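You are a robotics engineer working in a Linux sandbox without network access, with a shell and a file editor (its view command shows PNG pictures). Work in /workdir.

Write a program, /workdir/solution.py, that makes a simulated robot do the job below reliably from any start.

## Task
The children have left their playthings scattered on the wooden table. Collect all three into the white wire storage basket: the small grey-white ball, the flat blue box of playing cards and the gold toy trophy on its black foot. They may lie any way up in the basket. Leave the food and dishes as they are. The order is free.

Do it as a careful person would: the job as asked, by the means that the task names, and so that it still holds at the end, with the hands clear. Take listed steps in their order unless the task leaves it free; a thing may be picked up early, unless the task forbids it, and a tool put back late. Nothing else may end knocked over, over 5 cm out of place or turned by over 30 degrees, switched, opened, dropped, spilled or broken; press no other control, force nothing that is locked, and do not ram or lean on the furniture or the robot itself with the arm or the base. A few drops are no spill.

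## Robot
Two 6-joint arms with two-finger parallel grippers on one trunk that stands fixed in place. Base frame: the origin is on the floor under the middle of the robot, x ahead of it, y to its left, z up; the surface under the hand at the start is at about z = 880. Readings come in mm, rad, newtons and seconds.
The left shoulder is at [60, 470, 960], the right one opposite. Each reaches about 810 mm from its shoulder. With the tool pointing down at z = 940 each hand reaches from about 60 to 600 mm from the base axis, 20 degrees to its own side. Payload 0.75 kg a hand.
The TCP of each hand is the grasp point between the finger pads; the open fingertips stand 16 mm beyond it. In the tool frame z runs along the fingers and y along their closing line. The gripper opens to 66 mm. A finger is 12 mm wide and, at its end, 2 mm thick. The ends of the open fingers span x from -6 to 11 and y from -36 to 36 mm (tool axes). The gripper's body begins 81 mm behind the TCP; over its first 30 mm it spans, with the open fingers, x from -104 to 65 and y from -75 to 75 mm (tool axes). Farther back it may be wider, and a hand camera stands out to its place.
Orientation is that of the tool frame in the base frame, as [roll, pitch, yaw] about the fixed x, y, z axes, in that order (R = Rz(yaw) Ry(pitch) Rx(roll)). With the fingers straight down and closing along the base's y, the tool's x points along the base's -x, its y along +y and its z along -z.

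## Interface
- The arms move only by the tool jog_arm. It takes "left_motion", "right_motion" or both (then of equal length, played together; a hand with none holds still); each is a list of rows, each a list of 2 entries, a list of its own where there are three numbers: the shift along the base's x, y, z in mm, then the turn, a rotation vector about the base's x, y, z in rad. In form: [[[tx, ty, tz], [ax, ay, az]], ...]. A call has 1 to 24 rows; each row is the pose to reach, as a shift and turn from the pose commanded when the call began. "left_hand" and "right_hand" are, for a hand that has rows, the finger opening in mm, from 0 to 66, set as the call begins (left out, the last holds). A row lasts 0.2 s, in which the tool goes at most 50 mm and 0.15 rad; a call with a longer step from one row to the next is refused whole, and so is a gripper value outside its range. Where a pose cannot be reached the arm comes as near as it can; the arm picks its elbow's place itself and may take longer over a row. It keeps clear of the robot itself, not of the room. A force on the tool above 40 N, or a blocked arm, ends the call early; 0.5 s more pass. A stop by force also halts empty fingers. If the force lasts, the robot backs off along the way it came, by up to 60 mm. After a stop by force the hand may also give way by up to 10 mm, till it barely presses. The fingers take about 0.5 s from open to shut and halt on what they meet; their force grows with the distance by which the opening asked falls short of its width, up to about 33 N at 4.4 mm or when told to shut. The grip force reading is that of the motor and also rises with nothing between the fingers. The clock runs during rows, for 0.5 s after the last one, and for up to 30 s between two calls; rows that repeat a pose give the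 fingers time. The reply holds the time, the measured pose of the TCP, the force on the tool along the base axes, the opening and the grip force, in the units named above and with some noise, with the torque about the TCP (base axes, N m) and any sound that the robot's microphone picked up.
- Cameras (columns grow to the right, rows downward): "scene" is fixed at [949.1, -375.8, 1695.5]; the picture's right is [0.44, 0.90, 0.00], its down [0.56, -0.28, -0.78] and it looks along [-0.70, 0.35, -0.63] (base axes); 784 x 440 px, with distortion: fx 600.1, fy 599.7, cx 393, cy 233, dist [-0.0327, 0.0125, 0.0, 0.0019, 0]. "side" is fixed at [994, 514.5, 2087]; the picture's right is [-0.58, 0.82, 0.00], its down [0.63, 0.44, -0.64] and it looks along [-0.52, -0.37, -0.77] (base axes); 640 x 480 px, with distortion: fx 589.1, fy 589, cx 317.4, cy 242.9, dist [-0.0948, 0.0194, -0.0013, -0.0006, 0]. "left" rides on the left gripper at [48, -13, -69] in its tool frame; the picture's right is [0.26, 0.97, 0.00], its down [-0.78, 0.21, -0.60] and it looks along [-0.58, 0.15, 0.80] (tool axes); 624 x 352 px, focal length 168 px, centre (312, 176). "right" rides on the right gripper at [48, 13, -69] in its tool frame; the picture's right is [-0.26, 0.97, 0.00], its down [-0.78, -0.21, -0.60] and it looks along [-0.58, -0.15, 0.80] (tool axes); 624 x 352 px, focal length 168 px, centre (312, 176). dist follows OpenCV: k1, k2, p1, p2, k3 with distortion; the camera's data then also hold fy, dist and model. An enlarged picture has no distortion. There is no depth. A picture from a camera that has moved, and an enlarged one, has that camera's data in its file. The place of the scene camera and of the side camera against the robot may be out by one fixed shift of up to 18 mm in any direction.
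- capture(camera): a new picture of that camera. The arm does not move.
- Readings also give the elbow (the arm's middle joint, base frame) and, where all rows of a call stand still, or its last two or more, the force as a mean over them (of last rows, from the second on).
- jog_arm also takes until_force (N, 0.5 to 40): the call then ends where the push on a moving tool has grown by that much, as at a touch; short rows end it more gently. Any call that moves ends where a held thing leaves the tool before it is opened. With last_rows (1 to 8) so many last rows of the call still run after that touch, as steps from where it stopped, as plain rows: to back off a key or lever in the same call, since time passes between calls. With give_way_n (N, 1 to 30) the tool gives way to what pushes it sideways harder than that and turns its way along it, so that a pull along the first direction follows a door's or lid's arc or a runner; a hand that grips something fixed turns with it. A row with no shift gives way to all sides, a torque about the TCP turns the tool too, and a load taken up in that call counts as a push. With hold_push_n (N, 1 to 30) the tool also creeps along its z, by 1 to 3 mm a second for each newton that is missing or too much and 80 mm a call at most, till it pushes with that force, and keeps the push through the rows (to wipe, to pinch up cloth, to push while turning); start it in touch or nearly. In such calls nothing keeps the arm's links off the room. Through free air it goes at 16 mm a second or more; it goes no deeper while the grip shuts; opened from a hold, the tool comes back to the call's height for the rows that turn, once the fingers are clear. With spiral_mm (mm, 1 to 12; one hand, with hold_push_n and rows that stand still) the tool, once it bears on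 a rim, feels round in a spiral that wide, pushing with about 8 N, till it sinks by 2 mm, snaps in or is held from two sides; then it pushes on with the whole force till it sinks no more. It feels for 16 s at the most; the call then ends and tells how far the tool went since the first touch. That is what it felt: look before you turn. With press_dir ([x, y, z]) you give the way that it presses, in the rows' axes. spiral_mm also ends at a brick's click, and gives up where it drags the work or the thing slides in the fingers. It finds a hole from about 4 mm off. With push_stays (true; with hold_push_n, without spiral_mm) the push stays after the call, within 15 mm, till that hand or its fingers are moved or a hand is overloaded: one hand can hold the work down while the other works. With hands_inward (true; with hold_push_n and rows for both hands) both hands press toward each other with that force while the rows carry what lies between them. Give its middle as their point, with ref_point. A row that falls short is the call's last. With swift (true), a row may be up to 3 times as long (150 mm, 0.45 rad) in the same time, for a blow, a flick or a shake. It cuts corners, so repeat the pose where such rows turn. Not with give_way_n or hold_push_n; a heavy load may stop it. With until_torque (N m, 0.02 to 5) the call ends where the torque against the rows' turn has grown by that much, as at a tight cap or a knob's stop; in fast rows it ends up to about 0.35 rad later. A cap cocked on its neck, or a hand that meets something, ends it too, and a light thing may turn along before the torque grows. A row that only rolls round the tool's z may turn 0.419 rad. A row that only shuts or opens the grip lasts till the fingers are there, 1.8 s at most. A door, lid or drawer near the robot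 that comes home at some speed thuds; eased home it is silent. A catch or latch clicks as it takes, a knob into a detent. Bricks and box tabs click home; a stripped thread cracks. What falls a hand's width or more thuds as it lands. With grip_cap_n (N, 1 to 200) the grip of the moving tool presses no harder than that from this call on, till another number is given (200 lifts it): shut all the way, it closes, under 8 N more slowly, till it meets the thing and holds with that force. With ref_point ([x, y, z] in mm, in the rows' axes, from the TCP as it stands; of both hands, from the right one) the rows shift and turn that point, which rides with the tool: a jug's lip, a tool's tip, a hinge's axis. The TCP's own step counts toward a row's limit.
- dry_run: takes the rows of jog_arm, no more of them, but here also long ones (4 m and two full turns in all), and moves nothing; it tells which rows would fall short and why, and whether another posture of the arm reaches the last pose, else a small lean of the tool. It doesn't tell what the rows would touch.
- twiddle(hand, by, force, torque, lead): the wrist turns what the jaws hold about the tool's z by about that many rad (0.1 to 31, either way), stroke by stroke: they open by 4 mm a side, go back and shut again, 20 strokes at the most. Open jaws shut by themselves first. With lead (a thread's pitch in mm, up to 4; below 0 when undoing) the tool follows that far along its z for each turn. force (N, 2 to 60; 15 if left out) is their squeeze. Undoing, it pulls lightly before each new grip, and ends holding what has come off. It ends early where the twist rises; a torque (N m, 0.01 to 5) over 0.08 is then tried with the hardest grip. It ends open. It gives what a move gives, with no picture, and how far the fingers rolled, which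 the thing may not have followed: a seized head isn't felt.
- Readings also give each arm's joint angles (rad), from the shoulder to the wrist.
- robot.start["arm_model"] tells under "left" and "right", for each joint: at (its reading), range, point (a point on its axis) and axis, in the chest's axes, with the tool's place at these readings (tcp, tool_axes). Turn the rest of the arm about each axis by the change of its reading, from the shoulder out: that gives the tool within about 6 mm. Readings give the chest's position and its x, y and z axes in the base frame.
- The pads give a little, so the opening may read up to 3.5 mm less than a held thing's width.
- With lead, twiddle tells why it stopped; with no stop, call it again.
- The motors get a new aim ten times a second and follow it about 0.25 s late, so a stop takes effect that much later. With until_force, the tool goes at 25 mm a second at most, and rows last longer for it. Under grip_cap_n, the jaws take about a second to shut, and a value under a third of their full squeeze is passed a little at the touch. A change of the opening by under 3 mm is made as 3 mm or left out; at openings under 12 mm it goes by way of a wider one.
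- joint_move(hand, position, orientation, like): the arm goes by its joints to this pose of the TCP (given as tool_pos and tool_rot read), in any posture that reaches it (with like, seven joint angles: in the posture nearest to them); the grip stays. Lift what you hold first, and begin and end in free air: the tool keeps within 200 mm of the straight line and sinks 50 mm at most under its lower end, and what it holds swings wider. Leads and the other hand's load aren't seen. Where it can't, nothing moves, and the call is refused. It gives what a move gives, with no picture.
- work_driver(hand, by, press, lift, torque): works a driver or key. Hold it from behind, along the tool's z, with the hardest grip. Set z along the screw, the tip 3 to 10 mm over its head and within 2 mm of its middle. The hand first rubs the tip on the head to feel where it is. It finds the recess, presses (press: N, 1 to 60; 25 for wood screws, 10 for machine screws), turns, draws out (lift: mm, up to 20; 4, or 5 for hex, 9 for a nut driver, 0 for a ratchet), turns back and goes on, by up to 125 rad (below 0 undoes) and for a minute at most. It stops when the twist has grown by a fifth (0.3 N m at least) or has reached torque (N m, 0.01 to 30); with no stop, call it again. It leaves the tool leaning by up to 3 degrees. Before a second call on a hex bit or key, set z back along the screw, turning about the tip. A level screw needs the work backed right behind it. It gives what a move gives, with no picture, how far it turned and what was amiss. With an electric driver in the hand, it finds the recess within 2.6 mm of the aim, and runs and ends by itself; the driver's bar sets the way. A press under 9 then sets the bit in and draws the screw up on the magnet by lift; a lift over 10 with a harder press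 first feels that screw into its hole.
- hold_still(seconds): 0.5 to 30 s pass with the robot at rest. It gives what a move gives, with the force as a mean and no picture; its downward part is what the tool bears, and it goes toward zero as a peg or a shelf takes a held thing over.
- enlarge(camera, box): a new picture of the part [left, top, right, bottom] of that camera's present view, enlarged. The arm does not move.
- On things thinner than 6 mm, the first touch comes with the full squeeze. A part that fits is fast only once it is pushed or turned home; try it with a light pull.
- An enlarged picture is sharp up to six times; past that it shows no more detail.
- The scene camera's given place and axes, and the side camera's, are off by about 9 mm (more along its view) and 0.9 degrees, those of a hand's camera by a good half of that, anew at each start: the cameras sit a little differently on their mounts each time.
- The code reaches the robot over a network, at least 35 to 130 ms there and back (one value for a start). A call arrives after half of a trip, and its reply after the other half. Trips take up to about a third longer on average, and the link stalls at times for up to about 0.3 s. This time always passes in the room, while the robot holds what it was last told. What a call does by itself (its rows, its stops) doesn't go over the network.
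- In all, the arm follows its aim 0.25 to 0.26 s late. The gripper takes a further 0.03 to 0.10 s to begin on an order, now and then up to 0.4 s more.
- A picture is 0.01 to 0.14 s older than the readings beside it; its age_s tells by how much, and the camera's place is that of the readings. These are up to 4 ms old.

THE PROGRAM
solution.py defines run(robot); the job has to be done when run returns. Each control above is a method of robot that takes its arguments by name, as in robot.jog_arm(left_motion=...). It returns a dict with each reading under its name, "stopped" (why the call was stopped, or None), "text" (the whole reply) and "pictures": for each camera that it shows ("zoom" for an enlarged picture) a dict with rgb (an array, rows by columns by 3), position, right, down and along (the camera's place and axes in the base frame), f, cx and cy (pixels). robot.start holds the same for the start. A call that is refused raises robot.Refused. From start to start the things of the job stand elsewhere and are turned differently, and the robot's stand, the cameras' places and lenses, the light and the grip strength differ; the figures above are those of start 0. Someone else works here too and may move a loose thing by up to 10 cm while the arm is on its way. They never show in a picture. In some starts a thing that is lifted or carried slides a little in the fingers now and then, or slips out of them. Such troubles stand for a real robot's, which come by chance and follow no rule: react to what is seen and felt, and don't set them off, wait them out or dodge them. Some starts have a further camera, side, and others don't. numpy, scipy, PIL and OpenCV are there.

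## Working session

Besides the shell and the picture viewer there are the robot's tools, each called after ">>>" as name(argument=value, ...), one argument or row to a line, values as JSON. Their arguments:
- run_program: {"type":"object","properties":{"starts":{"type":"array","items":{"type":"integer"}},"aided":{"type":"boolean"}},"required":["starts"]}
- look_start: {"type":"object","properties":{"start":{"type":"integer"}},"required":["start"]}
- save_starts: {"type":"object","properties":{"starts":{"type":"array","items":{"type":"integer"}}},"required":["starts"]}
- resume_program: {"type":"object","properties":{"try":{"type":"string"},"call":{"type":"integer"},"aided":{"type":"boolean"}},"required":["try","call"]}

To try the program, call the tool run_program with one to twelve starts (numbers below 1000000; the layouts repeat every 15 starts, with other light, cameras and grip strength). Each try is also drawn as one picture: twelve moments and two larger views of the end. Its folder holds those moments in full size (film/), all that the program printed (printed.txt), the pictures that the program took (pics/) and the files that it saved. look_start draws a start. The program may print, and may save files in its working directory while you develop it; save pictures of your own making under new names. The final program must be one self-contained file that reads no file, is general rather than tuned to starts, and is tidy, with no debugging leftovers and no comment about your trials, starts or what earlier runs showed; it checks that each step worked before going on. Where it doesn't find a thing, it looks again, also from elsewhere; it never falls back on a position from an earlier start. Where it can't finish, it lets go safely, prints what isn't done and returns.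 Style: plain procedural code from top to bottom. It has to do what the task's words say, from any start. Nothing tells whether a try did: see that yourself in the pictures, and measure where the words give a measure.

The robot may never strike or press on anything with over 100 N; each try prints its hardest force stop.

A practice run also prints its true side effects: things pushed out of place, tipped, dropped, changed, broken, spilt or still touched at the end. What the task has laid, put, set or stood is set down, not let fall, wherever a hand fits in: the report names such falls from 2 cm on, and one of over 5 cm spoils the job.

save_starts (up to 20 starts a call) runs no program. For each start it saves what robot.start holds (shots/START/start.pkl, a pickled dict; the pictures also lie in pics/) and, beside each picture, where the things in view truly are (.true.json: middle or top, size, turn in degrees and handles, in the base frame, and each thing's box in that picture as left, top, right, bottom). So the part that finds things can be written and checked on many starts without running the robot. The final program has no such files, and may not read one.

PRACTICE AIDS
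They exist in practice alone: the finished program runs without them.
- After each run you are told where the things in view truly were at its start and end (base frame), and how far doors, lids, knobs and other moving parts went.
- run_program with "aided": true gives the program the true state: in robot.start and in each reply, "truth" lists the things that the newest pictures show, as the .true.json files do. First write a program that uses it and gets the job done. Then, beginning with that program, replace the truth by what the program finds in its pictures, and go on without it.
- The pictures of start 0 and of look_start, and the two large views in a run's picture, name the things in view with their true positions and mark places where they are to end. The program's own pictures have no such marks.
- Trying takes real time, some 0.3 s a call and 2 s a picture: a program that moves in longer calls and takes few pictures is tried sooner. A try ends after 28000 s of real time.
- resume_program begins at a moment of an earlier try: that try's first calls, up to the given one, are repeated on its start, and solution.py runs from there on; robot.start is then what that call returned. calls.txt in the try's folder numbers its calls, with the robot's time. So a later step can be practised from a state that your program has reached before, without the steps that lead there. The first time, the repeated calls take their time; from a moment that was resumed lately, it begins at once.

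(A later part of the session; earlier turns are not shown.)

```bash
cd /workdir && cat p1.py p2.py
```

```text
"""Collect the ball, the card box and the trophy into the wire basket.

Lengths are in mm and angles in rad. A pose is a 4 x 4 matrix in the base frame.
"""
import cv2
import numpy as np
from numpy.linalg import inv, norm
from scipy.optimize import least_squares
from scipy.spatial.transform import Rotation

TABLE = 880.0
DEGREE = np.pi / 180
SIDE = {"left": 1, "right": -1}

# The arms, and the joint ranges that plans keep to.
UPPER_ARM, FOREARM, HAND_LENGTH = 305.9, 300.0, 199.8
PAD_MIDDLE = np.array([3.3, 0.0, 0.5])
JOINT_LOW = np.array([-1.5, -0.9, 0.5, -1.7, 0.3, -2.9])
JOINT_HIGH = np.array([1.5, 1.33, 2.6, 1.7, 2.1, 2.9])

# The open gripper as boxes in the tool frame, each by its lowest and its highest corner.
GRIPPER = np.array([[[-9, -38, 0], [9, 38, 16]], [[-20, -52, -30], [17, 52, 0]], [[-33, -70, -81], [26, 70, -30]],
                    [[-35, -75, -111], [35, 75, -81]], [[-107, -27, -135], [-35, 27, -81]],
                    [[30, -30, -111], [65, 30, -55]], [[-40, -40, -240], [40, 40, -111]]], float)

# The things. Each has its origin at its middle and z up when it stands as usual.
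BALL_RADIUS = 32.3
BOX_HALF = np.array([45.0, 32.5, 10.0])
TROPHY_Z = np.array([-75.0, -49.0, -48.9, -7.0, 30.0, 75.0])
TROPHY_RADIUS = np.array([30.0, 30.0, 12.0, 8.0, 27.0, 29.5])
BASKET_HALF = np.array([180.0, 100.0])
BASKET_FLOOR = 6.5
BASKET_TOP = 170.0
DISH_HEIGHT = 120.0
CARRY_HEIGHT = BASKET_TOP + 20
TOYS = ("ball", "box", "trophy")
# The least score by colour at which a toy counts as found, and the least share of its outline that a close look must show.
LEAST_SCORE = {"ball": 0.6, "box": 0.35, "trophy": 0.35}
LEAST_SHARE = {"ball": 0.5, "box": 0.68, "trophy": 0.68}
# How wide the fingers stand in a sound grip of a toy that rests as usual, and of one that has fallen over.
GRIP_WIDTHS = {"ball": [(25, 60)], "box": [(60, 65), (15, 24)], "trophy": [(50, 62), (10, 32)]}

# Top view of the table, on which things are searched for.
CELL, MARGIN = 4.0, 56
GRID = np.stack(np.meshgrid(np.arange(140, 760, CELL), np.arange(-760, 760, CELL), indexing="ij"), -1)
WITHIN_REACH = (GRID[..., 0] > 230) & (GRID[..., 0] < 620) & (np.abs(GRID[..., 1]) < 690)


# ---------------------------------------------------------------- geometry

def unit(v):
    return v / (norm(v, axis=-1, keepdims=True) + 1e-12)


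def turn(x=0.0, y=0.0, z=0.0):
    """Rotation matrices for rotation vectors given by their parts."""
    v = np.stack(np.broadcast_arrays(x, y, z), -1).astype(float)
    return Rotation.from_rotvec(v.reshape(-1, 3)).as_matrix().reshape(v.shape + (3,))


def frame(rotation=np.eye(3), position=(0, 0, 0)):
    pose = np.zeros(np.broadcast_shapes(np.shape(rotation)[:-2], np.shape(position)[:-1]) + (4, 4))
    pose[..., :3, :3], pose[..., :3, 3], pose[..., 3, 3] = rotation, position, 1
    return pose


def pose_of(vector):
    """Poses from rotation vectors followed by positions."""
    return frame(turn(*np.moveaxis(vector[..., :3], -1, 0)), vector[..., 3:])


def vector_of(pose):
    return np.r_[Rotation.from_matrix(pose[:3, :3]).as_rotvec(), pose[:3, 3]]


def apply(pose, points):
    return points @ np.swapaxes(pose[..., :3, :3], -1, -2) + pose[..., None, :3, 3]


def shifted(pose, shift):
    return frame(position=shift) @ pose


def raised(poses, height):
    return shifted(poses, np.multiply.outer(height, [0, 0, 1]))


def backed_off(poses, distance):
    return poses @ frame(position=np.multiply.outer(distance, [0, 0, -1]))


def heading(pose):
    """The turn about the vertical, as told by the pose's y axis."""
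    return np.arctan2(-pose[0, 1], pose[1, 1])


def ring(radius, z, count):
    a = np.arange(count) * 2 * np.pi / count
    return np.c_[radius * np.cos(a), radius * np.sin(a), np.full(count, z)]


def lattice(*axes):
    return np.stack(np.meshgrid(*axes, indexing="ij"), -1).reshape(-1, len(axes)).astype(float)


def line(start, end, spacing, radius=0.0):
    """Edge samples: rows of position, direction and, for a wire, its radius."""
    way = np.subtract(end, start)
    count = int(norm(way) / spacing) + 1
    return np.c_[np.linspace(start, end, count), np.tile(unit(way), (count, 1)), np.full(count, radius)]


# ---------------------------------------------------------------- shapes

def basket_wires():
    """The basket's wires; its origin is on the table and its x runs lengthwise."""
    length, width = BASKET_HALF
    across, along = range(-140, 101, 60), range(-65, 71, 45)
    wires = [([x, -88, 1.8], [x, 88, 1.8], 1.9) for x in across]
    wires += [([-168, y, 6.4], [168, y, 6.4], 1.9) for y in along]
    for s in (-1, 1):
        for z in (6.3, 155):
            wires += [([-160, s * width, z], [160, s * width, z], 3), ([s * length, -80, z], [s * length, 80, z], 3)]
        wires += [([s * 192, -45, 167], [s * 192, 45, 167], 2.7)]
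        wires += [([x, s * width, 20], [x, s * width, 147], 1.9) for x in across]
        wires += [([s * length, y, 20], [s * length, y, 147], 1.9) for y in along]
    return np.concatenate([line(a, b, 12, radius) for a, b, radius in wires])


def surface(name):
    """Points spread over a thing, for telling how near something comes to it."""
    if name == "ball":
        return np.concatenate([ring(BALL_RADIUS * np.cos(a), BALL_RADIUS * np.sin(a), 10) for a in np.linspace(-1.5, 1.5, 7)])
    if name == "box":
        return lattice(np.linspace(-1, 1, 5), np.linspace(-1, 1, 4), [-1, 1]) * BOX_HALF
    if name == "trophy":
        return np.concatenate([ring(np.interp(z, TROPHY_Z, TROPHY_RADIUS), z, 12) for z in (-75, -49, -25, 0, 30, 52, 75)])
    length, width = BASKET_HALF + 3
    heights = np.linspace(8, 158, 7)
    return np.r_[lattice(np.linspace(-length, length, 19), [-width, width], heights),
                 lattice([-length, length], np.linspace(-80, 80, 9), heights),
                 lattice([-193, 193], np.linspace(-55, 55, 7), [BASKET_TOP])]


def finger_outline(width):
    """Edges of both fingertips as the hand's camera sees them, in the tool frame."""
    edges = []
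    for s in (-1, 1):
        for ends in ([[-5.5, 0.1, 15], [-10.3, 1.37, 1]], [[4, 0, 16], [-4, 0, 16]], [[7.8, 7.9, 1], [5.3, 3.2, 13]]):
            start, end = ((np.array(ends) + [0, width / 2, 0]) * [1, s, 1])[::-s]
            edges.append(line(start, end, 1.0))
    return np.concatenate(edges)


def box_outline(eye, up):
    """The edges of the box's upper face and of a broad face in view, where blue meets something else."""
    faces = np.r_[np.eye(3), -np.eye(3)]
    in_view = [n for n in faces if n @ up > 0.7 or (n[2] and n @ unit(eye - n * BOX_HALF) > 0.15)]
    edges = []
    for face in in_view:
        for side in faces[faces @ face == 0]:
            if side @ up > -0.7 and (face[2] or not any(side @ other > 0 for other in in_view)):
                middle, half = (face + side) * BOX_HALF, np.cross(side, face) * (BOX_HALF - 3)
                edges.append(line(middle - half, middle + half, 4))
    return np.concatenate(edges)


def trophy_outline(eye):
    rims = [(ring(TROPHY_RADIUS[i], TROPHY_Z[i], count)) for i, count in ((0, 24), (1, 24), (-1, 48))]
    points = np.concatenate(rims)
    ways = unit(np.cross([0, 0, 1], points))
    z = np.r_[-70:-50:5, -43:75:6.0]
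    radius, above = (np.interp(z + dz, TROPHY_Z, TROPHY_RADIUS) for dz in (0, 1))
    cosine = (radius - (above - radius) * (z - eye[2])) / norm(eye[:2])
    z, radius, slope, cosine = (v[np.abs(cosine) < 0.95] for v in (z, radius, above - radius, cosine))
    for s in (-1, 1):
        a = np.arctan2(eye[1], eye[0]) + s * np.arccos(cosine)
        points = np.r_[points, np.c_[radius * np.cos(a), radius * np.sin(a), z]]
        ways = np.r_[ways, unit(np.c_[slope * np.cos(a), slope * np.sin(a), np.ones(len(z))])]
    rays = points[:, None] + unit(eye - points)[:, None] * np.arange(3, 170, 3)[:, None]
    hidden = norm(rays[..., :2], axis=-1) < np.interp(rays[..., 2], TROPHY_Z, TROPHY_RADIUS, 0, 0) - 0.3
    return np.c_[points, ways, np.zeros(len(points))][~hidden.any(1)]


def outline(name, eye, up):
    """The edges that a thing shows, clockwise; the eye's place and the way up are given in the thing's frame."""
    if name == "basket":
        return basket_wires()
    if name == "trophy":
        return trophy_outline(eye)
    if name == "box":
        return box_outline(eye, up)
    sine = BALL_RADIUS / norm(eye)
    facing = Rotation.align_vectors(unit(eye), [0, 0, 1])[0].as_matrix()
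    points = ring(BALL_RADIUS * np.sqrt(1 - sine ** 2), BALL_RADIUS * sine, 60) @ facing.T
    return np.c_[points, unit(np.cross(points, eye)), np.zeros(len(points))]


# ---------------------------------------------------------------- pictures

def pixels(view, points):
    local = apply(inv(view["pose"]), points)
    depth = np.maximum(local[..., 2], 1.0)
    x, y = local[..., 0] / depth, local[..., 1] / depth
    if "dist" in view:
        k1, k2, p1, p2, k3 = view["dist"]
        r = np.minimum(x * x + y * y, 1.5)
        gain = 1 + r * (k1 + r * (k2 + r * k3))
        x, y = x * gain + 2 * p1 * x * y + p2 * (r + 2 * x * x), y * gain + p1 * (r + 2 * y * y) + 2 * p2 * x * y
    return np.stack([x * view["f"] + view["cx"], y * view.get("fy", view["f"]) + view["cy"]], -1) - 0.5


def sample(image, where):
    """The image's values at these pixels; zero outside it."""
    table = np.clip(where, -9, 9999).astype(np.float32).reshape(len(where), -1, 2)
    values = cv2.remap(image.astype(np.float32), table, None, cv2.INTER_LINEAR)
    return values.reshape(where.shape[:-1] + image.shape[2:])


def blur(image, sigma):
    return cv2.GaussianBlur(image.astype(np.float32), (0, 0), sigma)


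def patches(mask, size):
    """The parts of a mask that are at least this wide."""
    return cv2.morphologyEx(mask.astype(np.uint8), cv2.MORPH_OPEN, np.ones((size, size)))


def given_pose(picture):
    u, _, v = np.linalg.svd(np.c_[picture["right"], picture["down"], picture["along"]])
    return frame(u @ v, picture["position"])


def make_view(picture, pose, tool=None, width=0.0):
    """A picture with its camera's pose and the part of it that the fingers leave clear."""
    view = dict(picture, pose=pose, clear=np.ones(picture["rgb"].shape[:2], np.uint8))
    if tool is not None:
        finger = np.array([[-6.5, -1, 17], [6.5, -1, 17], [6.5, 4, 17], [-13, 0, 0], [10, 10, 0], [-29, 3, -48],
                           [23, 5, -48], [23, 27, -40], [-29, 30, -48], [-40, 3, -85], [0, 3, -85], [0, 45, -70]])
        for s in (-1, 1):
            corners = pixels(view, apply(tool, (finger + [0, width / 2, 0]) * [1, s, 1]))
            cv2.fillConvexPoly(view["clear"], cv2.convexHull(np.clip(corners, -9999, 9999).astype(np.int32)), 0)
    return view


def edge_feature(view, name):
    """An image in which the thing's edges stand out, scaled so that a faint edge is a step of 1."""
    rgb = blur(view["rgb"], 0.6 if name == "basket" else 1.0)
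    red, blue = rgb[..., :1], rgb[..., 2:]
    if name == "basket":
        return (np.log(blue + 25) - np.log(red + 25) / 2) / 0.03
    if name == "fingers":
        return -np.sqrt(rgb.max(2, keepdims=True) + 20) / 0.4
    if name == "box":
        return np.maximum(blue - red, -10) / 8
    if name == "ball":
        return np.log((blue + 15) / (red + 15)) / 0.05
    return np.log(rgb + 25) / 0.07


def edge_map(feature, name):
    """Between 0 and 1: how clearly each pixel lies on a wire, or on an edge."""
    if name == "basket":
        level = feature[..., 0]
        return np.clip((level - cv2.morphologyEx(level, cv2.MORPH_OPEN, np.ones((7, 7))) - 1.3) / 5.5, 0, 1)
    slope = norm(np.concatenate(np.gradient(feature, axis=(0, 1)), -1), axis=-1)
    return np.clip(slope - 0.3, 0, 1)


def contrast(feature, name, where, normal, radius):
    """How well each place fits an edge with this outward normal, or a wire of this radius in pixels."""
    reach = (radius + 1.3) * normal
    inner, outer = sample(feature, where - reach), sample(feature, where + reach)
    if name == "basket":
        middle = sum(sample(feature, where + k * reach) for k in (-0.3, 0, 0.3)) / 3
        return (middle - np.maximum(inner, outer))[..., 0]
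    return norm(inner - outer, axis=-1) if name == "trophy" else (inner - outer)[..., 0]


def align(view, name, edges_at, pose, pivot, spread):
    """Fit a shape's edges to a picture: a random search first, then least squares from its best guesses.

    spread tells how far the pose may be off: turns about the pivot, then shifts.
    Returns the pose, the share of the edges in view that were met, and the share of the edges that are in view.
    """
    feature, eye = edge_feature(view, name), view["pose"][:3, 3]
    random = np.random.default_rng(0)

    def moved(change):
        return shifted(pose_of(change), pivot) @ shifted(pose, -pivot)

    def edges_of(change):
        return edges_at(apply(inv(moved(change)), eye[None])[0])

    strength = edge_map(feature, name) * view["clear"]
    points = edges_of(np.zeros(6))[:, :3]
    points = points[::len(points) // 150 + 1]
    changes, guesses = random.normal(size=(5000, 6)) * spread, [np.zeros(6)]
    scatter = np.median(pixels(view, apply(moved(changes[:200]), points)).std(0))
    for narrowing in (3, 6, 12):
        sigma = max(1.5, scatter / narrowing / 1.5)
        score = sample(blur(strength, sigma) - blur(strength, 4 * sigma), pixels(view, apply(moved(changes), points)))
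        best = changes[np.argsort(-score.sum(1))[:50]]
        changes = np.r_[best, np.repeat(best, 30, 0) + random.normal(size=(1500, 6)) * spread / narrowing]
        guesses.extend(best[:3])

    scale = view["f"] / np.median(norm(apply(pose, points) - eye, axis=1))
    tolerance = max(1.0, scale * (0.2 if name == "fingers" else 0.8))
    nudges = np.diag([1e-4] * 3 + [1e-2] * 3)

    def improve(change, span):
        edges, placed = edges_of(change), moved(change)
        where = pixels(view, apply(placed, edges[:, :3]))
        way = unit(pixels(view, apply(placed, edges[:, :3] + edges[:, 3:6])) - where)
        normal = np.c_[way[:, 1], -way[:, 0]]
        local = apply(inv(view["pose"]) @ placed, edges[:, :3])
        radius = edges[:, 6] * view["f"] * norm(local, axis=1) / np.maximum(local[:, 2], 20) ** 2
        offsets = np.linspace(-span, span, 41)
        trial = where[:, None] + offsets[:, None] * normal[:, None]
        clear = np.minimum(*(sample(view["clear"], trial + k * normal[:, None]) for k in (-3, 3))) > 0.99
        fit = contrast(feature, name, trial, normal[:, None], radius[:, None, None]) * clear
        miss = offsets[(fit * (1 - 0.5 * (offsets / span) ** 2)).argmax(1)]
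        seen = clear[:, 15:26].all(1) & (local[:, 2] > 20)
        found = seen & (fit.max(1) > 1)
        slopes = ((pixels(view, apply(moved(change + nudges), edges[:, :3])) - where) * normal).sum(-1).T / nudges.diagonal()
        step = np.zeros(6)
        for _ in range(5):
            weight = found / (1 + (3 * (miss - slopes @ step) / span) ** 2) / (2 * tolerance) ** 2
            step = np.linalg.solve(slopes.T @ (slopes * weight[:, None]) + np.diag(spread ** -2.0),
                                   slopes.T @ (weight * miss) - change / spread ** 2)
        return change + step, (found & (np.abs(miss) < tolerance)).sum(), seen

    results = []
    for index, change in enumerate(guesses):
        for span in (14, 9, 5, 3, 2, 2) if index % 2 == 0 and name in TOYS else (5, 4, 3, 3, 2, 2):
            change, met, seen = improve(change, span * tolerance)
        results.append((met - ((change / spread) ** 2).sum() / 2, moved(change), met / max(seen.sum(), 1), seen.mean()))
    return max(results, key=lambda result: result[0])[1:]


def spread_of(tilt, yaw, sideways, height):
    return np.array([tilt * DEGREE, tilt * DEGREE, yaw * DEGREE, sideways, sideways, height])


def fit_thing(view, name, pose, spread):
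    return align(view, name, lambda eye: outline(name, eye, pose[2, :3]), pose, pose[:3, 3], spread)


# ---------------------------------------------------------------- searching the table

def top_view(view, image, height):
    """The image as it falls on the level plane at this height over the table."""
    return sample(image, pixels(view, np.dstack([GRID, np.full(GRID.shape[:2], TABLE + height)])))


def colour_classes(view):
    """Masks of the pixels that have the table's colour, and each toy's, judged against the table."""
    red, green, blue = np.moveaxis(np.log(blur(view["rgb"], 0.8) + 4), -1, 0)
    cool = blue - red
    wooden = (cool < -0.35) & (cool > -1.3) & (green < red) & (green > red - 0.45) & (red > 4.3) & (view["clear"] > 0)
    table = (top_view(view, wooden, 0) > 0.99) & WITHIN_REACH
    if table.sum() < 200:
        return None
    cool, warm, light = (v - np.median(top_view(view, v, 0)[table]) for v in (cool, red - green, red))
    classes = {
        "wood": (cool > -0.4) & (cool < 0.16) & (np.abs(warm) < 0.14) & (light > -1.0),
        "blue": (cool > 1.2) & (light > -3.2),
        "grey": (cool > 0.18) & (cool < 0.9) & (light > -0.9),
        "gold": np.clip(-2.5 * cool - 0.6, 0, 1) * (warm < 0.4) * (light > -1.9),
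        "black": light < -1.3,
    }
    return {key: mask * view["clear"] for key, mask in classes.items()}


def patterns(name):
    """Each way in which a toy can rest: its pose over the origin, the turns worth trying, its colours, and points around it."""
    if name == "ball":
        return [(frame(position=[0, 0, 31]), [0], [("grey", np.r_[ring(10, 0, 6), ring(22, 0, 12)])], ring(58, 0, 24))]
    if name == "box":
        face = [("blue", lattice(np.linspace(-38, 38, 6), np.linspace(-25, 25, 5), [0]))]
        around = np.r_[lattice([-60, 60], np.linspace(-30, 30, 5), [0]), lattice(np.linspace(-45, 45, 7), [-48, 48], [0])]
        return [(frame(rotation, [0, 0, height]), range(0, 180, 12), face, around) for rotation, height in
                ((np.eye(3), BOX_HALF[2]), (turn(x=np.pi / 2), BOX_HALF[1]), (turn(y=np.pi / 2), BOX_HALF[0]))]
    cup = np.r_[ring(3, -25, 4), ring(5, 5, 4), ring(14, 35, 6), ring(16, 60, 6)]
    upright = [("gold", cup), ("black", ring(20, -62, 12))]
    lying_cup = np.r_[lattice([0], [0], [-35, -25, -15, -5, 5]), lattice([0], [-16, 0, 16], [30, 48, 66])]
    lying = [("gold", lying_cup), ("black", lattice([0], [-20, -10, 0, 10, 20], [-68, -58]))]
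    return [(frame(position=[0, 0, 75]), [0], upright, ring(56, -60, 24)),
            (frame(turn(y=np.pi / 2), [0, 0, 30]), range(0, 360, 15), lying, lattice([0], [-52, 52], range(-70, 71, 20)))]


def coverage(layer, points):
    """For each cell, the mean of layer(height) over these points, with the cell as their origin."""
    total = np.zeros(GRID.shape[:2], np.float32)
    for (i, j), height in zip(np.round(points[:, :2] / CELL).astype(int) + MARGIN, np.round(points[:, 2] / 5) * 5):
        total += layer(height)[i:i + total.shape[0], j:j + total.shape[1]]
    return total / len(points)


def layers(view, image):
    """A function that gives the image's top view, with a margin, for a height, and keeps what it has worked out."""
    kept = {}

    def layer(height):
        if height not in kept:
            kept[height] = np.pad(top_view(view, image, height), MARGIN)
        return kept[height]
    return layer


def best_cell(score, resting):
    cell = np.unravel_index(score.argmax(), score.shape)
    return float(score[cell]), shifted(resting, [*GRID[cell], TABLE])


def search_toy(views, name, weight, doubted=()):
    """A score of up to 1 a picture, and the pose at which the pictures look most like the toy.

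    Each cell counts by its weight, and less near a pose at which a close look has failed to show the toy.
    """
    colours = [{key: layers(view, mask) for key, mask in view["classes"].items()} for view in views if view["classes"]]
    results = []
    for resting, yaws, parts, around in patterns(name):
        trust = weight * np.prod([np.where(norm(GRID - pose[:2, 3], axis=-1) < 30, 0.6, 1) for pose in doubted
                                  if abs(pose[2, :3] @ resting[2, :3]) > 0.7], 0)
        for yaw in yaws:
            pose = frame(turn(z=yaw * DEGREE)) @ resting
            score = np.zeros(GRID.shape[:2])
            for colour in colours:
                inside = np.prod([0.1 + 0.9 * coverage(colour[key], apply(pose, points)) for key, points in parts], 0)
                outside = coverage(colour["wood"], apply(pose, around)) - coverage(colour[parts[0][0]], apply(pose, around))
                score += inside * np.clip(0.35 + 0.65 * outside, 0, 1)
                score -= 0.6 * coverage(colour["wood"], apply(pose, parts[-1][1])) ** 2
            results.append(best_cell(score * trust, pose))
    return max(results, key=lambda result: result[0])


def search_basket(view):
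    """The basket's pose as one wide picture shows it, and the share of its wires that were met."""
    wires = edge_map(edge_feature(view, "basket"), "basket") * view["clear"]
    layer = layers(view, blur(wires, 2) - blur(wires, 7))
    level = basket_wires()
    level = level[level[:, 5] == 0, :3][::2]
    guesses = []
    for yaw in np.arange(0, 360, 4) * DEGREE:
        pose = frame(turn(z=yaw))
        guesses.append(best_cell(coverage(layer, apply(pose, level)) * WITHIN_REACH, pose))
    pose = max(guesses, key=lambda guess: guess[0])[1]
    fits = [fit_thing(view, "basket", pose @ frame(turn(z=yaw)), spread_of(1, 2, 8, 8)) for yaw in (0, np.pi)]
    return max(fits, key=lambda fit: fit[1] * fit[2])
```

```bash
cd /workdir && cat p3.py p4.py
```

```text
# ---------------------------------------------------------------- the arms

def shoulder(hand):
    return np.array([60.0, 470.0 * SIDE[hand], 960.0])


def joint_angles(hand, pose):
    """Waist, shoulder, elbow and three wrist angles for tool poses; a stretched arm where they are too far."""
    x, y, z = np.moveaxis(pose[..., :3, 3] - HAND_LENGTH * pose[..., :3, 2] - shoulder(hand), -1, 0)
    waist = np.arctan2(y, x)
    bend = np.arccos(np.clip((x * x + y * y + z * z - UPPER_ARM ** 2 - FOREARM ** 2) / (2 * UPPER_ARM * FOREARM), -1, 1))
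    lean = np.arctan2(np.hypot(x, y), z) - np.arctan2(FOREARM * np.sin(bend), UPPER_ARM + FOREARM * np.cos(bend))
    m = turn(y=-lean - bend) @ turn(z=-waist) @ pose[..., :3, :3]
    return np.stack([waist, lean, bend, np.arctan2(m[..., 1, 2], m[..., 0, 2]), np.arccos(np.clip(m[..., 2, 2], -1, 1)),
                     np.arctan2(m[..., 2, 1], -m[..., 2, 0])], -1)


def tool_pose(hand, angles):
    waist, lean, bend, twist, pitch, roll = np.moveaxis(angles, -1, 0)
    upper = turn(z=waist) @ turn(y=lean)
    fore = upper @ turn(y=bend)
    tool = fore @ turn(z=twist) @ turn(y=pitch) @ turn(z=roll)
    return frame(tool, shoulder(hand) + UPPER_ARM * upper[..., 2] + FOREARM * fore[..., 2] + HAND_LENGTH * tool[..., 2])


def reachable(hand, pose):
    angles = joint_angles(hand, pose)
    return ((angles > JOINT_LOW) & (angles < JOINT_HIGH)).all(-1)


def pointing(yaw, tilt):
    """The tool's axes with the fingers down, tilted away from the hand's camera and then turned."""
    return turn(z=yaw) @ turn(y=-np.asarray(tilt)) @ np.diag([-1.0, 1.0, -1.0])


def read_pose(reply, hand):
    return frame(Rotation.from_euler("xyz", reply[hand + "_tool_rot"]).as_matrix(), reply[hand + "_tool_pos"])


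def read_angles(state, hand):
    return joint_angles(hand, read_pose(state["reply"], hand))


def tool_now(state, hand):
    """Where the fingers truly are: each joint stands off its reading by a fixed angle."""
    return tool_pose(hand, read_angles(state, hand) + state[hand]["offsets"]) @ state[hand]["pads"]


def way_between(hand, start, goal, step):
    """Poses along the straight line to the goal, turned as the joints would turn them."""
    angles = joint_angles(hand, np.array([start, goal]))
    count = int(max(norm(goal[:3, 3] - start[:3, 3]) / step, np.abs(angles[1] - angles[0]).max() * 250 / step)) + 1
    poses = tool_pose(hand, np.linspace(*angles, count + 1))
    poses[:, :3, 3] = np.linspace(start[:3, 3], goal[:3, 3], count + 1)
    poses[-1] = goal
    return poses[1:]


def joint_lag(arm, angles):
    """How far each soft joint rests from its command after it has risen (row 0) and fallen (row 1)."""
    reach = UPPER_ARM * np.sin(angles[1]) + FOREARM * np.sin(angles[1] + angles[2])
    sag = np.array([0, 0.0046 * (reach - 255), 0.45, 0, 0, 0])
    friction = 0.9 * np.array([0.12, 0.25 + 0.0019 * reach, 0.55, 0.2, 0.3, 0.15])
    return np.array([sag - friction, sag + friction]) * DEGREE + arm["lag"]


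def move(state, hand, goals, step=25.0, free=True):
    """Take the fingers through these poses, with the joints' sag and friction made up for.

    A free move is one that touches nothing; it teaches the lag of the joints. Returns False if the move was stopped.
    """
    arm = state[hand]
    path = [tool_now(state, hand)]
    for goal in goals:
        path.extend(way_between(hand, path[-1], goal, step))
    wanted = joint_angles(hand, np.array(path) @ inv(arm["pads"])) - arm["offsets"]
    at, aim, run = wanted[0], joint_angles(hand, arm["command"]), np.zeros(6)
    commands = [arm["command"]]
    for angles in wanted[1:]:
        change = np.where(np.abs(angles - at) > 0.07 * DEGREE, angles - at, 0)
        lag = joint_lag(arm, angles)
        aim = np.select([change > 0, change < 0], [angles - lag[0], angles - lag[1]], aim)
        at, run = at + change, np.where(change * run < 0, 0, run) + change
        command = tool_pose(hand, aim)
        jump = vector_of(inv(commands[-1]) @ command)
        count = int(max(norm(jump[:3]) / 0.14, norm(jump[3:]) / 45)) + 1
        commands.extend(commands[-1] @ pose_of(np.linspace(0, jump, count + 1)[1:]))
    commands.append(commands[-1])
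    for first in range(1, len(commands), 21):
        base, part = arm["command"], np.array(commands[first:first + 21])
        turns = Rotation.from_matrix(part[:, :3, :3] @ base[:3, :3].T).as_rotvec()
        rows = np.stack([part[:, :3, 3] - base[:3, 3], turns], 1).tolist()
        try:
            state["reply"] = state["robot"].jog_arm(**{hand + "_motion": rows})
        except state["robot"].Refused:
            return False
        if state["reply"]["stopped"]:
            arm["command"] = read_pose(state["reply"], hand)
            return False
        arm["command"] = part[-1]
    if free:
        rose, reached = run > 0, read_angles(state, hand)
        surprise = reached - aim - np.where(rose, *joint_lag(arm, reached))
        surprise = np.clip(surprise, -DEGREE, DEGREE) * (np.abs(reached - wanted[0]) > 0.15 * DEGREE)
        arm["lag"] += surprise * np.where([rose, ~rose], 0.8, 0.4)
    return True


def settle(state, hand, goal, within=1.5):
    """Trim the fingers' place till it is this near to the goal."""
    for _ in range(3):
        if norm(tool_now(state, hand)[:3, 3] - goal[:3, 3]) < within:
            break
        if not move(state, hand, [goal]):
            return False
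    return True


def set_fingers(state, hand, width):
    """Open or shut the fingers where they are, and tell how wide they then stand."""
    rows = [[[0, 0, 0], [0, 0, 0]]] * 4
    state["reply"] = state["robot"].jog_arm(**{hand + "_motion": rows, hand + "_hand": width})
    return state["reply"][hand + "_width"]


def holds(state, hand):
    return 10 < state["reply"][hand + "_width"] < 65


# ---------------------------------------------------------------- cameras

def view_of(state, camera, picture=None):
    """A picture of this camera (or none yet) with the camera's true pose."""
    picture = picture or state["robot"].start["pictures"][camera]
    if camera not in SIDE:
        return make_view(picture, state["fixed"][camera])
    tool = tool_now(state, camera)
    return make_view(picture, tool @ state[camera]["camera"], tool, state["reply"][camera + "_width"])


def look(state, camera):
    """A wide picture with its colour classes. Where it is overexposed, its white parts do not count."""
    view = view_of(state, camera, state["robot"].capture(camera=camera)["pictures"][camera])
    glare = patches(view["rgb"].min(2) > 228, 15)
    if glare.mean() > 0.1:
        view["clear"] *= 1 - glare
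    view["classes"] = colour_classes(view)
    return view


def look_closely(state, camera, points):
    """An enlarged picture that takes in these points."""
    wide = view_of(state, camera)
    size = np.array(wide["rgb"].shape[1::-1], float)
    where = np.clip(pixels(wide, points), 0, size)
    part = size * np.clip((np.ptp(where, axis=0) / size).max(), 0.2, 0.95)
    corner = np.clip((where.min(0) + where.max(0) - part) / 2, 0, size - part)
    box = np.r_[corner, corner + part].round().astype(int).tolist()
    return view_of(state, camera, state["robot"].enlarge(camera=camera, box=box)["pictures"]["zoom"])


def calibrate_camera(state, hand):
    """Find how the hand's camera truly sits, from where it shows the open fingertips."""
    tool, edges = tool_now(state, hand), finger_outline(state["reply"][hand + "_width"])
    view = look_closely(state, hand, apply(tool, lattice([-25, 22], [-48, 48], [8])))
    view["clear"][:] = 1
    fitted, share, _ = align(view, "fingers", lambda eye: edges, tool, view["pose"][:3, 3], spread_of(0.4, 0.4, 6, 6))
    if share < 0.6:
        return False
    state[hand]["camera"] = inv(fitted) @ view["pose"]
    return True


def calibrate_arms(state, rough, sightings):
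    """From sightings of the basket, work out its pose and how far each joint stands off its reading."""
    def unpack(x):
        arms = {hand: (part[:6], shifted(pose_of(part[6:]), PAD_MIDDLE)) for hand, part in zip(SIDE, np.split(x[3:], 2))}
        return rough @ frame(turn(z=x[0]), [x[1], x[2], 0]), arms

    doubt = np.r_[np.array([1, 0.6, 0.7, 2.5, 2.5, 2.5]) * DEGREE, spread_of(0.3, 0.3, 0.7, 0.7)]
    doubt = np.r_[1.5 * DEGREE, 15, 15, doubt, doubt]

    def misfit(x):
        basket, arms = unpack(x)
        errors = [vector_of(inv(tool_pose(hand, angles + arms[hand][0]) @ arms[hand][1]) @ basket @ inv(seen))
                  for hand, angles, seen in sightings]
        return np.r_[np.ravel(errors / spread_of(0.2, 0.2, 1, 1)), x / doubt]

    state["basket"], arms = unpack(least_squares(misfit, 0 * doubt, x_scale=doubt, loss="soft_l1").x)
    for hand in SIDE:
        state[hand]["offsets"], state[hand]["pads"] = arms[hand]


# ---------------------------------------------------------------- what is where

def rest(name, pose):
    """How a toy rests: "usual", "over" (a box on a narrow face, a trophy on its side) or "leaning"."""
    up = np.abs(pose[2, :3])
    if name == "ball" or up[2] > 0.98:
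        return "usual"
    return "over" if (up[2] < 0.3 if name == "trophy" else up.max() > 0.98) else "leaning"


def basket_cells(state):
    return (np.abs((GRID - state["basket"][:2, 3]) @ state["basket"][:2, :2]) < BASKET_HALF).all(-1)


def in_basket(state, pose):
    return bool((np.abs((inv(state["basket"]) @ pose)[:2, 3]) < BASKET_HALF).all())


def bareness(state):
    """For each cell, the share of the pictures of it that have shown bare wood."""
    return state["bare counts"] / np.maximum(state["view counts"], 1)


def table_cells(state):
    """The table's top: all that lies between the parts that were seen bare."""
    bare = patches(bareness(state) > 0.6, 7)
    if not bare.any():
        return WITHIN_REACH
    return cv2.fillConvexPoly(bare, cv2.convexHull(cv2.findNonZero(bare)), 1) > 0


def inland(state, places):
    """How far these places lie from the table's edge."""
    distance = cv2.distanceTransform(table_cells(state).astype(np.uint8), cv2.DIST_L2, 3) * CELL
    return sample(distance, (places[:, :2] - GRID[0, 0])[:, ::-1] / CELL)


def obstacles(state, *leaving_out):
    """Points on the basket and on the toys."""
    things = dict(state["toys"], basket=state["basket"])
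    return np.concatenate([apply(pose, surface(name)) for name, pose in things.items()
                           if pose is not None and name not in leaving_out])


def dishes(state):
    """Points in the space that the food and dishes take up.

    Pale crockery mirrors the table and is easily missed. So all that lies beyond the front of the laid part counts as taken.
    """
    covered = patches(table_cells(state) & (bareness(state) < 0.3), 5).sum(1)
    growth = np.convolve(covered, np.repeat([1, -1], 10), "same") * (GRID[:, 0, 0] > state["basket"][0, 3] + 60)
    front = GRID[growth.argmax() if growth.max() > 100 else -1, 0, 0] - 28
    return lattice(front + np.array([0, 30, 70]), np.arange(-750, 751, 15), TABLE + np.linspace(20, DISH_HEIGHT, 4))


# ---------------------------------------------------------------- planning

def clearance(poses, points):
    """The least distance of the gripper at these poses from the points and, but for its fingers, from the table."""
    poses = np.reshape(poses, (-1, 4, 4))
    middle, half = GRIPPER.mean(1), np.ptp(GRIPPER, axis=1) / 2
    over_table = apply(poses, middle[2:])[..., 2] - np.abs(poses[:, 2, :3]) @ half[2:].T - TABLE
    local = apply(inv(poses), points).reshape(-1, 3)
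    gaps = np.abs(local[(np.abs(local - [-20, 0, -110]) < [125, 115, 170]).all(1), None] - middle) - half
    distances = norm(np.maximum(gaps, 0), axis=-1) + np.minimum(gaps.max(-1), 0)
    return min(distances.min(initial=40), over_table.min())


def spacing(points, others, most=40):
    near = others[norm(others - points.mean(0), axis=1) < 90 + most]
    return norm(points[:, None] - near, axis=-1).min(initial=most)


def crowding(gap, least=4):
    """The cost of passing at this distance."""
    return max(20 - gap, 0) ** 2 / 8 if gap > least else np.inf


def strain(hand, poses):
    """The cost of the arm's posture, without bound where it cannot be taken."""
    angles = joint_angles(hand, poses)
    cost = 2 * angles[..., 3] ** 2 + 0.4 * angles[..., 5] ** 2 + 100 * np.maximum(0.8 - angles[..., 2], 0) ** 2
    return np.where(reachable(hand, poses), cost, np.inf)


def cheapest(state, costs, further_cost):
    """The least total cost and its index; the further cost is worked out only for those that could still win.

    After setbacks the costs are shaken a little, so that another way is tried.
    """
    costs = costs + np.random.default_rng(state["setbacks"]).random(len(costs)) * 2 * min(state["setbacks"], 4)
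    best = (np.inf, None)
    for index in np.argsort(costs)[:4000]:
        if costs[index] >= best[0] - 1:
            break
        total = costs[index] + further_cost(index)
        if total < best[0]:
            best = (total, index)
    return best


def basket_spots(state, hand, name, thing):
    """Places for a toy on the basket's floor or, at a higher cost, on the box that lies there."""
    spots = lattice(np.arange(-140, 141, 10), [-42.5, -20, 2.5, 25, 47.5], [BASKET_FLOOR, BASKET_FLOOR + 2 * BOX_HALF[2]])
    toward_arm = np.sign((inv(state["basket"]) @ np.r_[shoulder(hand), 1])[0])
    liked, leeway = {"ball": (90, 12), "box": (10, 8), "trophy": (115, 15)}[name]
    costs = np.minimum(np.abs((spots[:, 0] - toward_arm * liked) / leeway) ** 1.7, 40) + np.abs(spots[:, 1]) / 10
    if name == "trophy" and rest(name, thing) == "usual":
        costs += 40 * np.isin(spots[:, 1], [-20, 25])  # Its foot stands best on two wires of the floor.
    stacked, spots, box = spots[:, 2] > BASKET_FLOOR, apply(state["basket"], spots), state["toys"]["box"]
    on_box = np.zeros(len(spots), bool)
    if name != "box" and box is not None and rest("box", box) == "usual":
        on_box = (np.abs(apply(inv(box), spots)[:, :2]) < BOX_HALF[:2] + 35).all(1)
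        costs += stacked * (35 + norm(spots - box[:3, 3], axis=1) / 2)
    return spots[on_box | ~stacked], costs[on_box | ~stacked]


def table_spots(state, hand, name, thing):
    """Places for a toy on the table, well away from its edge and from everything on it."""
    spots = np.insert(GRID[::6, ::6][WITHIN_REACH[::6, ::6]], 2, TABLE, 1)
    others = np.r_[obstacles(state, name), dishes(state)]
    room = norm(spots[:, None, :2] - others[:, :2], axis=-1).min(1)
    costs = np.maximum(160 - room, 0) / 3 + np.maximum(90 - inland(state, spots), 0) + norm(spots - shoulder(hand), axis=1) / 40
    best = np.argsort(costs)[:40]
    return spots[best], costs[best] - costs.min()


def plan_release(state, hand, name, grip, thing, spots_for):
    """How to set down a toy that sits like this in the tool and rested like that on the table.

    Returns the cost, and the tool's poses over the place and at it.
    """
    spots, spot_costs = spots_for(state, hand, name, thing)
    upright = name == "trophy" and rest(name, thing) == "usual"
    tilts = [0] if upright else [-30, -15, 0, 15, 30] if name == "ball" else [-22, -12, 0, 12, 22]
    spot, yaw, tilt = lattice(range(len(spots)), np.arange(0, 360, 15), tilts).T
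    spot, tool, skin = spot.astype(int), thing @ inv(grip), surface(name)

    def resting(tilt):
        things = frame(turn(z=heading(state["basket"]) + yaw * DEGREE) @ turn(y=-tilt * DEGREE)
                       @ turn(z=-heading(tool)) @ thing[:3, :3], spots[spot])
        return raised(things, -(things[:, 2, :3] @ skin.T).min(1)) @ inv(grip)

    # For reach, the way down may slant along the tool, and the toy may be carried with some more tilt.
    lows, highs, high_costs = resting(tilt), [], []
    lean, rise = lows[:, :2, 2] / lows[:, 2, 2:3], TABLE + CARRY_HEIGHT - spots[spot, 2]
    for sway in (0, 10, 20):
        swayed = resting(tilt + np.where(lows[:, 2, 0] > 0.01, -sway, sway))
        for slant in (0, 0.6, 1.2):
            highs.append(shifted(swayed, np.c_[lean * slant * rise[:, None] + 1.2 * sway * unit(lean), rise]))
            high_costs.append(strain(hand, highs[-1]) + 2 * slant + sway / 6)
    highs, high_costs = np.stack(highs, 1), np.stack(high_costs, 1)
    costs = spot_costs[spot] + strain(hand, lows) + high_costs.min(1) + np.abs(tilt) * (0.02 if name == "ball" else 0.7)
    costs += 20 * (lows[:, 2, 2] + 0.92) ** 2 + 10 * (lows[:, :3, 1] @ state["basket"][:3, 0]) ** 4
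    others, chosen = obstacles(state, name), {}

    def tightness(i, poses):
        cost = crowding(clearance(poses, others))
        higher = others[others[:, 2] > spots[spot[i], 2] + 8]
        return cost if np.isinf(cost) else cost + crowding(min(spacing(apply(pose @ grip, skin), higher) for pose in poses), 10)

    def further_cost(i):
        if np.isinf(tightness(i, lows[i:i + 1])):
            return np.inf
        cost, chosen[i] = cheapest(state, high_costs[i], lambda k: tightness(i, way_between(hand, highs[i, k], lows[i], 35)))
        return cost - high_costs[i].min()

    cost, best = cheapest(state, costs, further_cost)
    return (cost, None, None) if best is None else (cost, highs[best, chosen[best]], lows[best])


def grasp_choices(name, thing):
    """Tool poses at which the toy can be held, and their costs."""
    level, tilts, lie = frame(position=thing[:3, 3]), np.arange(-40, 51, 10), rest(name, thing)
    if lie == "leaning" and name == "box":
        return np.zeros((0, 4, 4)), np.zeros(0)
    if lie == "usual" and name == "box":
        yaw, tilt = lattice([0, 180], tilts).T
        tools = raised(frame(pointing(yaw * DEGREE, tilt * DEGREE)), 3 + 5.5 * np.abs(np.sin(tilt * DEGREE)) - BOX_HALF[2])
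        tools[:, :3, 3] -= tools[:, :3, 2] * [12, 16, 16]
        return thing @ tools, ((tilt - 15) / 15) ** 2
    if lie == "usual":
        yaw, tilt = lattice(np.arange(0, 360, 15), tilts).T
        return level @ frame(pointing(yaw * DEGREE, tilt * DEGREE), [0, 0, 57 * (name == "trophy")]), (tilt / 20) ** 2
    # A toy that has fallen over is taken with the fingers closing along its z, or across it at the trophy's stem.
    along_z = np.arctan2(-thing[0, 2], thing[1, 2])
    yaw, tilt = lattice([0, 180], tilts).T
    tools, costs = level @ frame(pointing(along_z + yaw * DEGREE, tilt * DEGREE)), ((tilt - 10) / 15) ** 2
    if name == "box":
        return raised(tools, np.abs(thing[2, :3]) @ BOX_HALF - 20), costs
    foot = backed_off(shifted(tools, -62 * thing[:3, 2]), 30)
    stem = level @ frame(pointing(along_z + (yaw + 90) * DEGREE, tilt * DEGREE), -15 * thing[:3, 2])
    rolled = [stem @ frame(turn(*(roll * DEGREE * thing[:3, 2] @ stem[:, :3, :3]).T)) for roll in (-20, 20)]
    return np.concatenate([stem, *rolled, foot]), np.concatenate([costs, costs + 6, costs + 6, costs + 20])


def way_in(name, thing, grasp, side):
    """The tool's poses from just over the toy to the grasp.

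    The flat box is hardly narrower than the open fingers. So the finger on this side goes down first and nudges the
    box along; that leaves just enough room for the other finger.
    """
    if name != "box" or rest(name, thing) != "usual":
        return np.array([raised(backed_off(grasp, 25), 33), grasp])
    outward = side * grasp[:3, 1]
    tip = apply(grasp, np.array([[0, 33 * side, 16]]))[0]
    rolled = shifted(frame(turn(*(11 * DEGREE * np.cross([0, 0, 1], outward)))), tip) @ shifted(grasp, -tip)
    return np.array([shifted(pose, out * outward + [0, 0, up]) for pose, out, up in
                     ((rolled, 4, 30), (rolled, 4, 10), (rolled, -4, 10), (grasp, -7, 9), (grasp, -8, 0))])


def way_up(tool):
    """The tool's poses as it lifts a toy: a tilted tool also draws back, away from what made it tilt."""
    back = -tool[:3, 2] * [1, 1, 0] * (tool[2, 2] > -0.9)
    return np.array([shifted(tool, back * min(height, 60) + [0, 0, height]) for height in (25, 60, 120, CARRY_HEIGHT)])


def plan_grasp(state, hand, name, spots_for, *leaving_out):
    """The best grasp from which the toy can also be set down: its cost, its tool pose and the finger that leads."""
    thing = state["toys"][name]
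    grasps, costs = grasp_choices(name, thing)
    costs = np.where(reachable(hand, backed_off(grasps, 110)), costs + strain(hand, grasps), np.inf)
    sides = [-1, 1] if name == "box" else [1]
    others, clutter = obstacles(state, name, *leaving_out), dishes(state)
    release_costs = {}

    def further_cost(i):
        grasp, side = grasps[i // len(sides)], sides[i % len(sides)]
        poses = np.r_[way_in(name, thing, grasp, side), backed_off(grasp, [70, 110]), way_up(grasp)]
        cost = crowding(clearance(poses, others)) + crowding(clearance(poses, clutter), -np.inf) / 4
        cost += strain(hand, poses[-1]) / 2
        kind = tuple(grasp[2].round(1))
        if np.isfinite(cost) and kind not in release_costs:
            release_costs[kind] = plan_release(state, hand, name, inv(grasp) @ thing, thing, spots_for)[0]
        return cost + release_costs.get(kind, 0) / 2

    cost, best = cheapest(state, np.repeat(costs, len(sides)), further_cost)
    return (cost, None, None) if best is None else (cost, grasps[best // len(sides)], sides[best % len(sides)])


def plan_slide(state, hand, name):
    """How to slide a toy into the open with the shut fingers on its top: the cost, the tool's pose there and the shift."""
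    skin = apply(state["toys"][name], surface(name))
    highest = skin[skin[:, 2] > skin[:, 2].max() - 4]
    top = highest.mean(0) if name == "box" else highest[0]
    others, clutter = obstacles(state, name), dishes(state)
    shifts = np.concatenate([ring(distance, 0, 16) for distance in (45, 80, 120)])
    room = np.array([spacing(skin + shift, np.r_[others, clutter], 80) for shift in shifts])
    tightest = np.array([min(spacing(skin + part * shift, others) for part in (0.25, 0.5, 0.75)) for shift in shifts])
    usable = (tightest >= min(spacing(skin, others), 15)) & (inland(state, top + shifts) > 45)
    index, yaw, tilt = lattice(range(len(shifts)), np.arange(0, 360, 15), np.arange(-40, 41, 10)).T
    index, tools = index.astype(int), backed_off(frame(pointing(yaw * DEGREE, tilt * DEGREE), top), 16)
    costs = np.where(usable, 80 - room + norm(shifts, axis=1) / 8, np.inf)[index] + (tilt / 20) ** 2
    costs += strain(hand, tools) + strain(hand, shifted(tools, shifts[index])) + strain(hand, backed_off(tools, 110)) / 4

    def further_cost(i):
        poses = np.r_[backed_off(tools[i], [0, 40, 80, 110]), shifted(tools[i], np.outer([0.5, 1], shifts[index[i]]))]
        return crowding(clearance(poses, others)) + crowding(clearance(poses, clutter), -np.inf) / 4

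    cost, best = cheapest(state, costs, further_cost)
    return (cost, None, None) if best is None else (cost, tools[best], shifts[index[best]])


def plan_vantage(state, hand, target):
    """A pose over everything on the table from which the hand's camera has the target in clear view, or None."""
    yaw, tilt, height = lattice(np.arange(-120, 121, 30), np.arange(0, 61, 10), [1110, 1160]).T
    poses = frame(pointing(yaw * DEGREE, tilt * DEGREE), target)
    poses = backed_off(poses, (height - target[2]) / np.cos(tilt * DEGREE))
    best = cheapest(state, strain(hand, poses) + (tilt / 15) ** 2 + (1160 - height) / 50, lambda i: 0)[1]
    return None if best is None else poses[best]


def plan_sighting(state, hand, roll):
    """A pose with about this roll of the wrist from which the hand's camera shows much of the basket."""
    x, y, yaw, tilt = lattice([-90, -30, 30], [100, 180, 260], np.arange(0, 360, 20), [-15, 0, 15, 30]).T
    poses = frame(pointing(yaw * DEGREE, tilt * DEGREE), state["basket"][:3, 3] + np.c_[x, y * SIDE[hand], 0 * x + 250])
    view, wires = view_of(state, hand), apply(state["basket"], basket_wires()[::8, :3])
    where = pixels(view, apply(tool_now(state, hand) @ inv(poses), wires))
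    costs = strain(hand, poses) + 8 * np.abs(joint_angles(hand, poses)[:, 5] - roll) - 25 * sample(view["clear"], where).mean(1)
    return poses[cheapest(state, costs, lambda i: 0)[1]]
```

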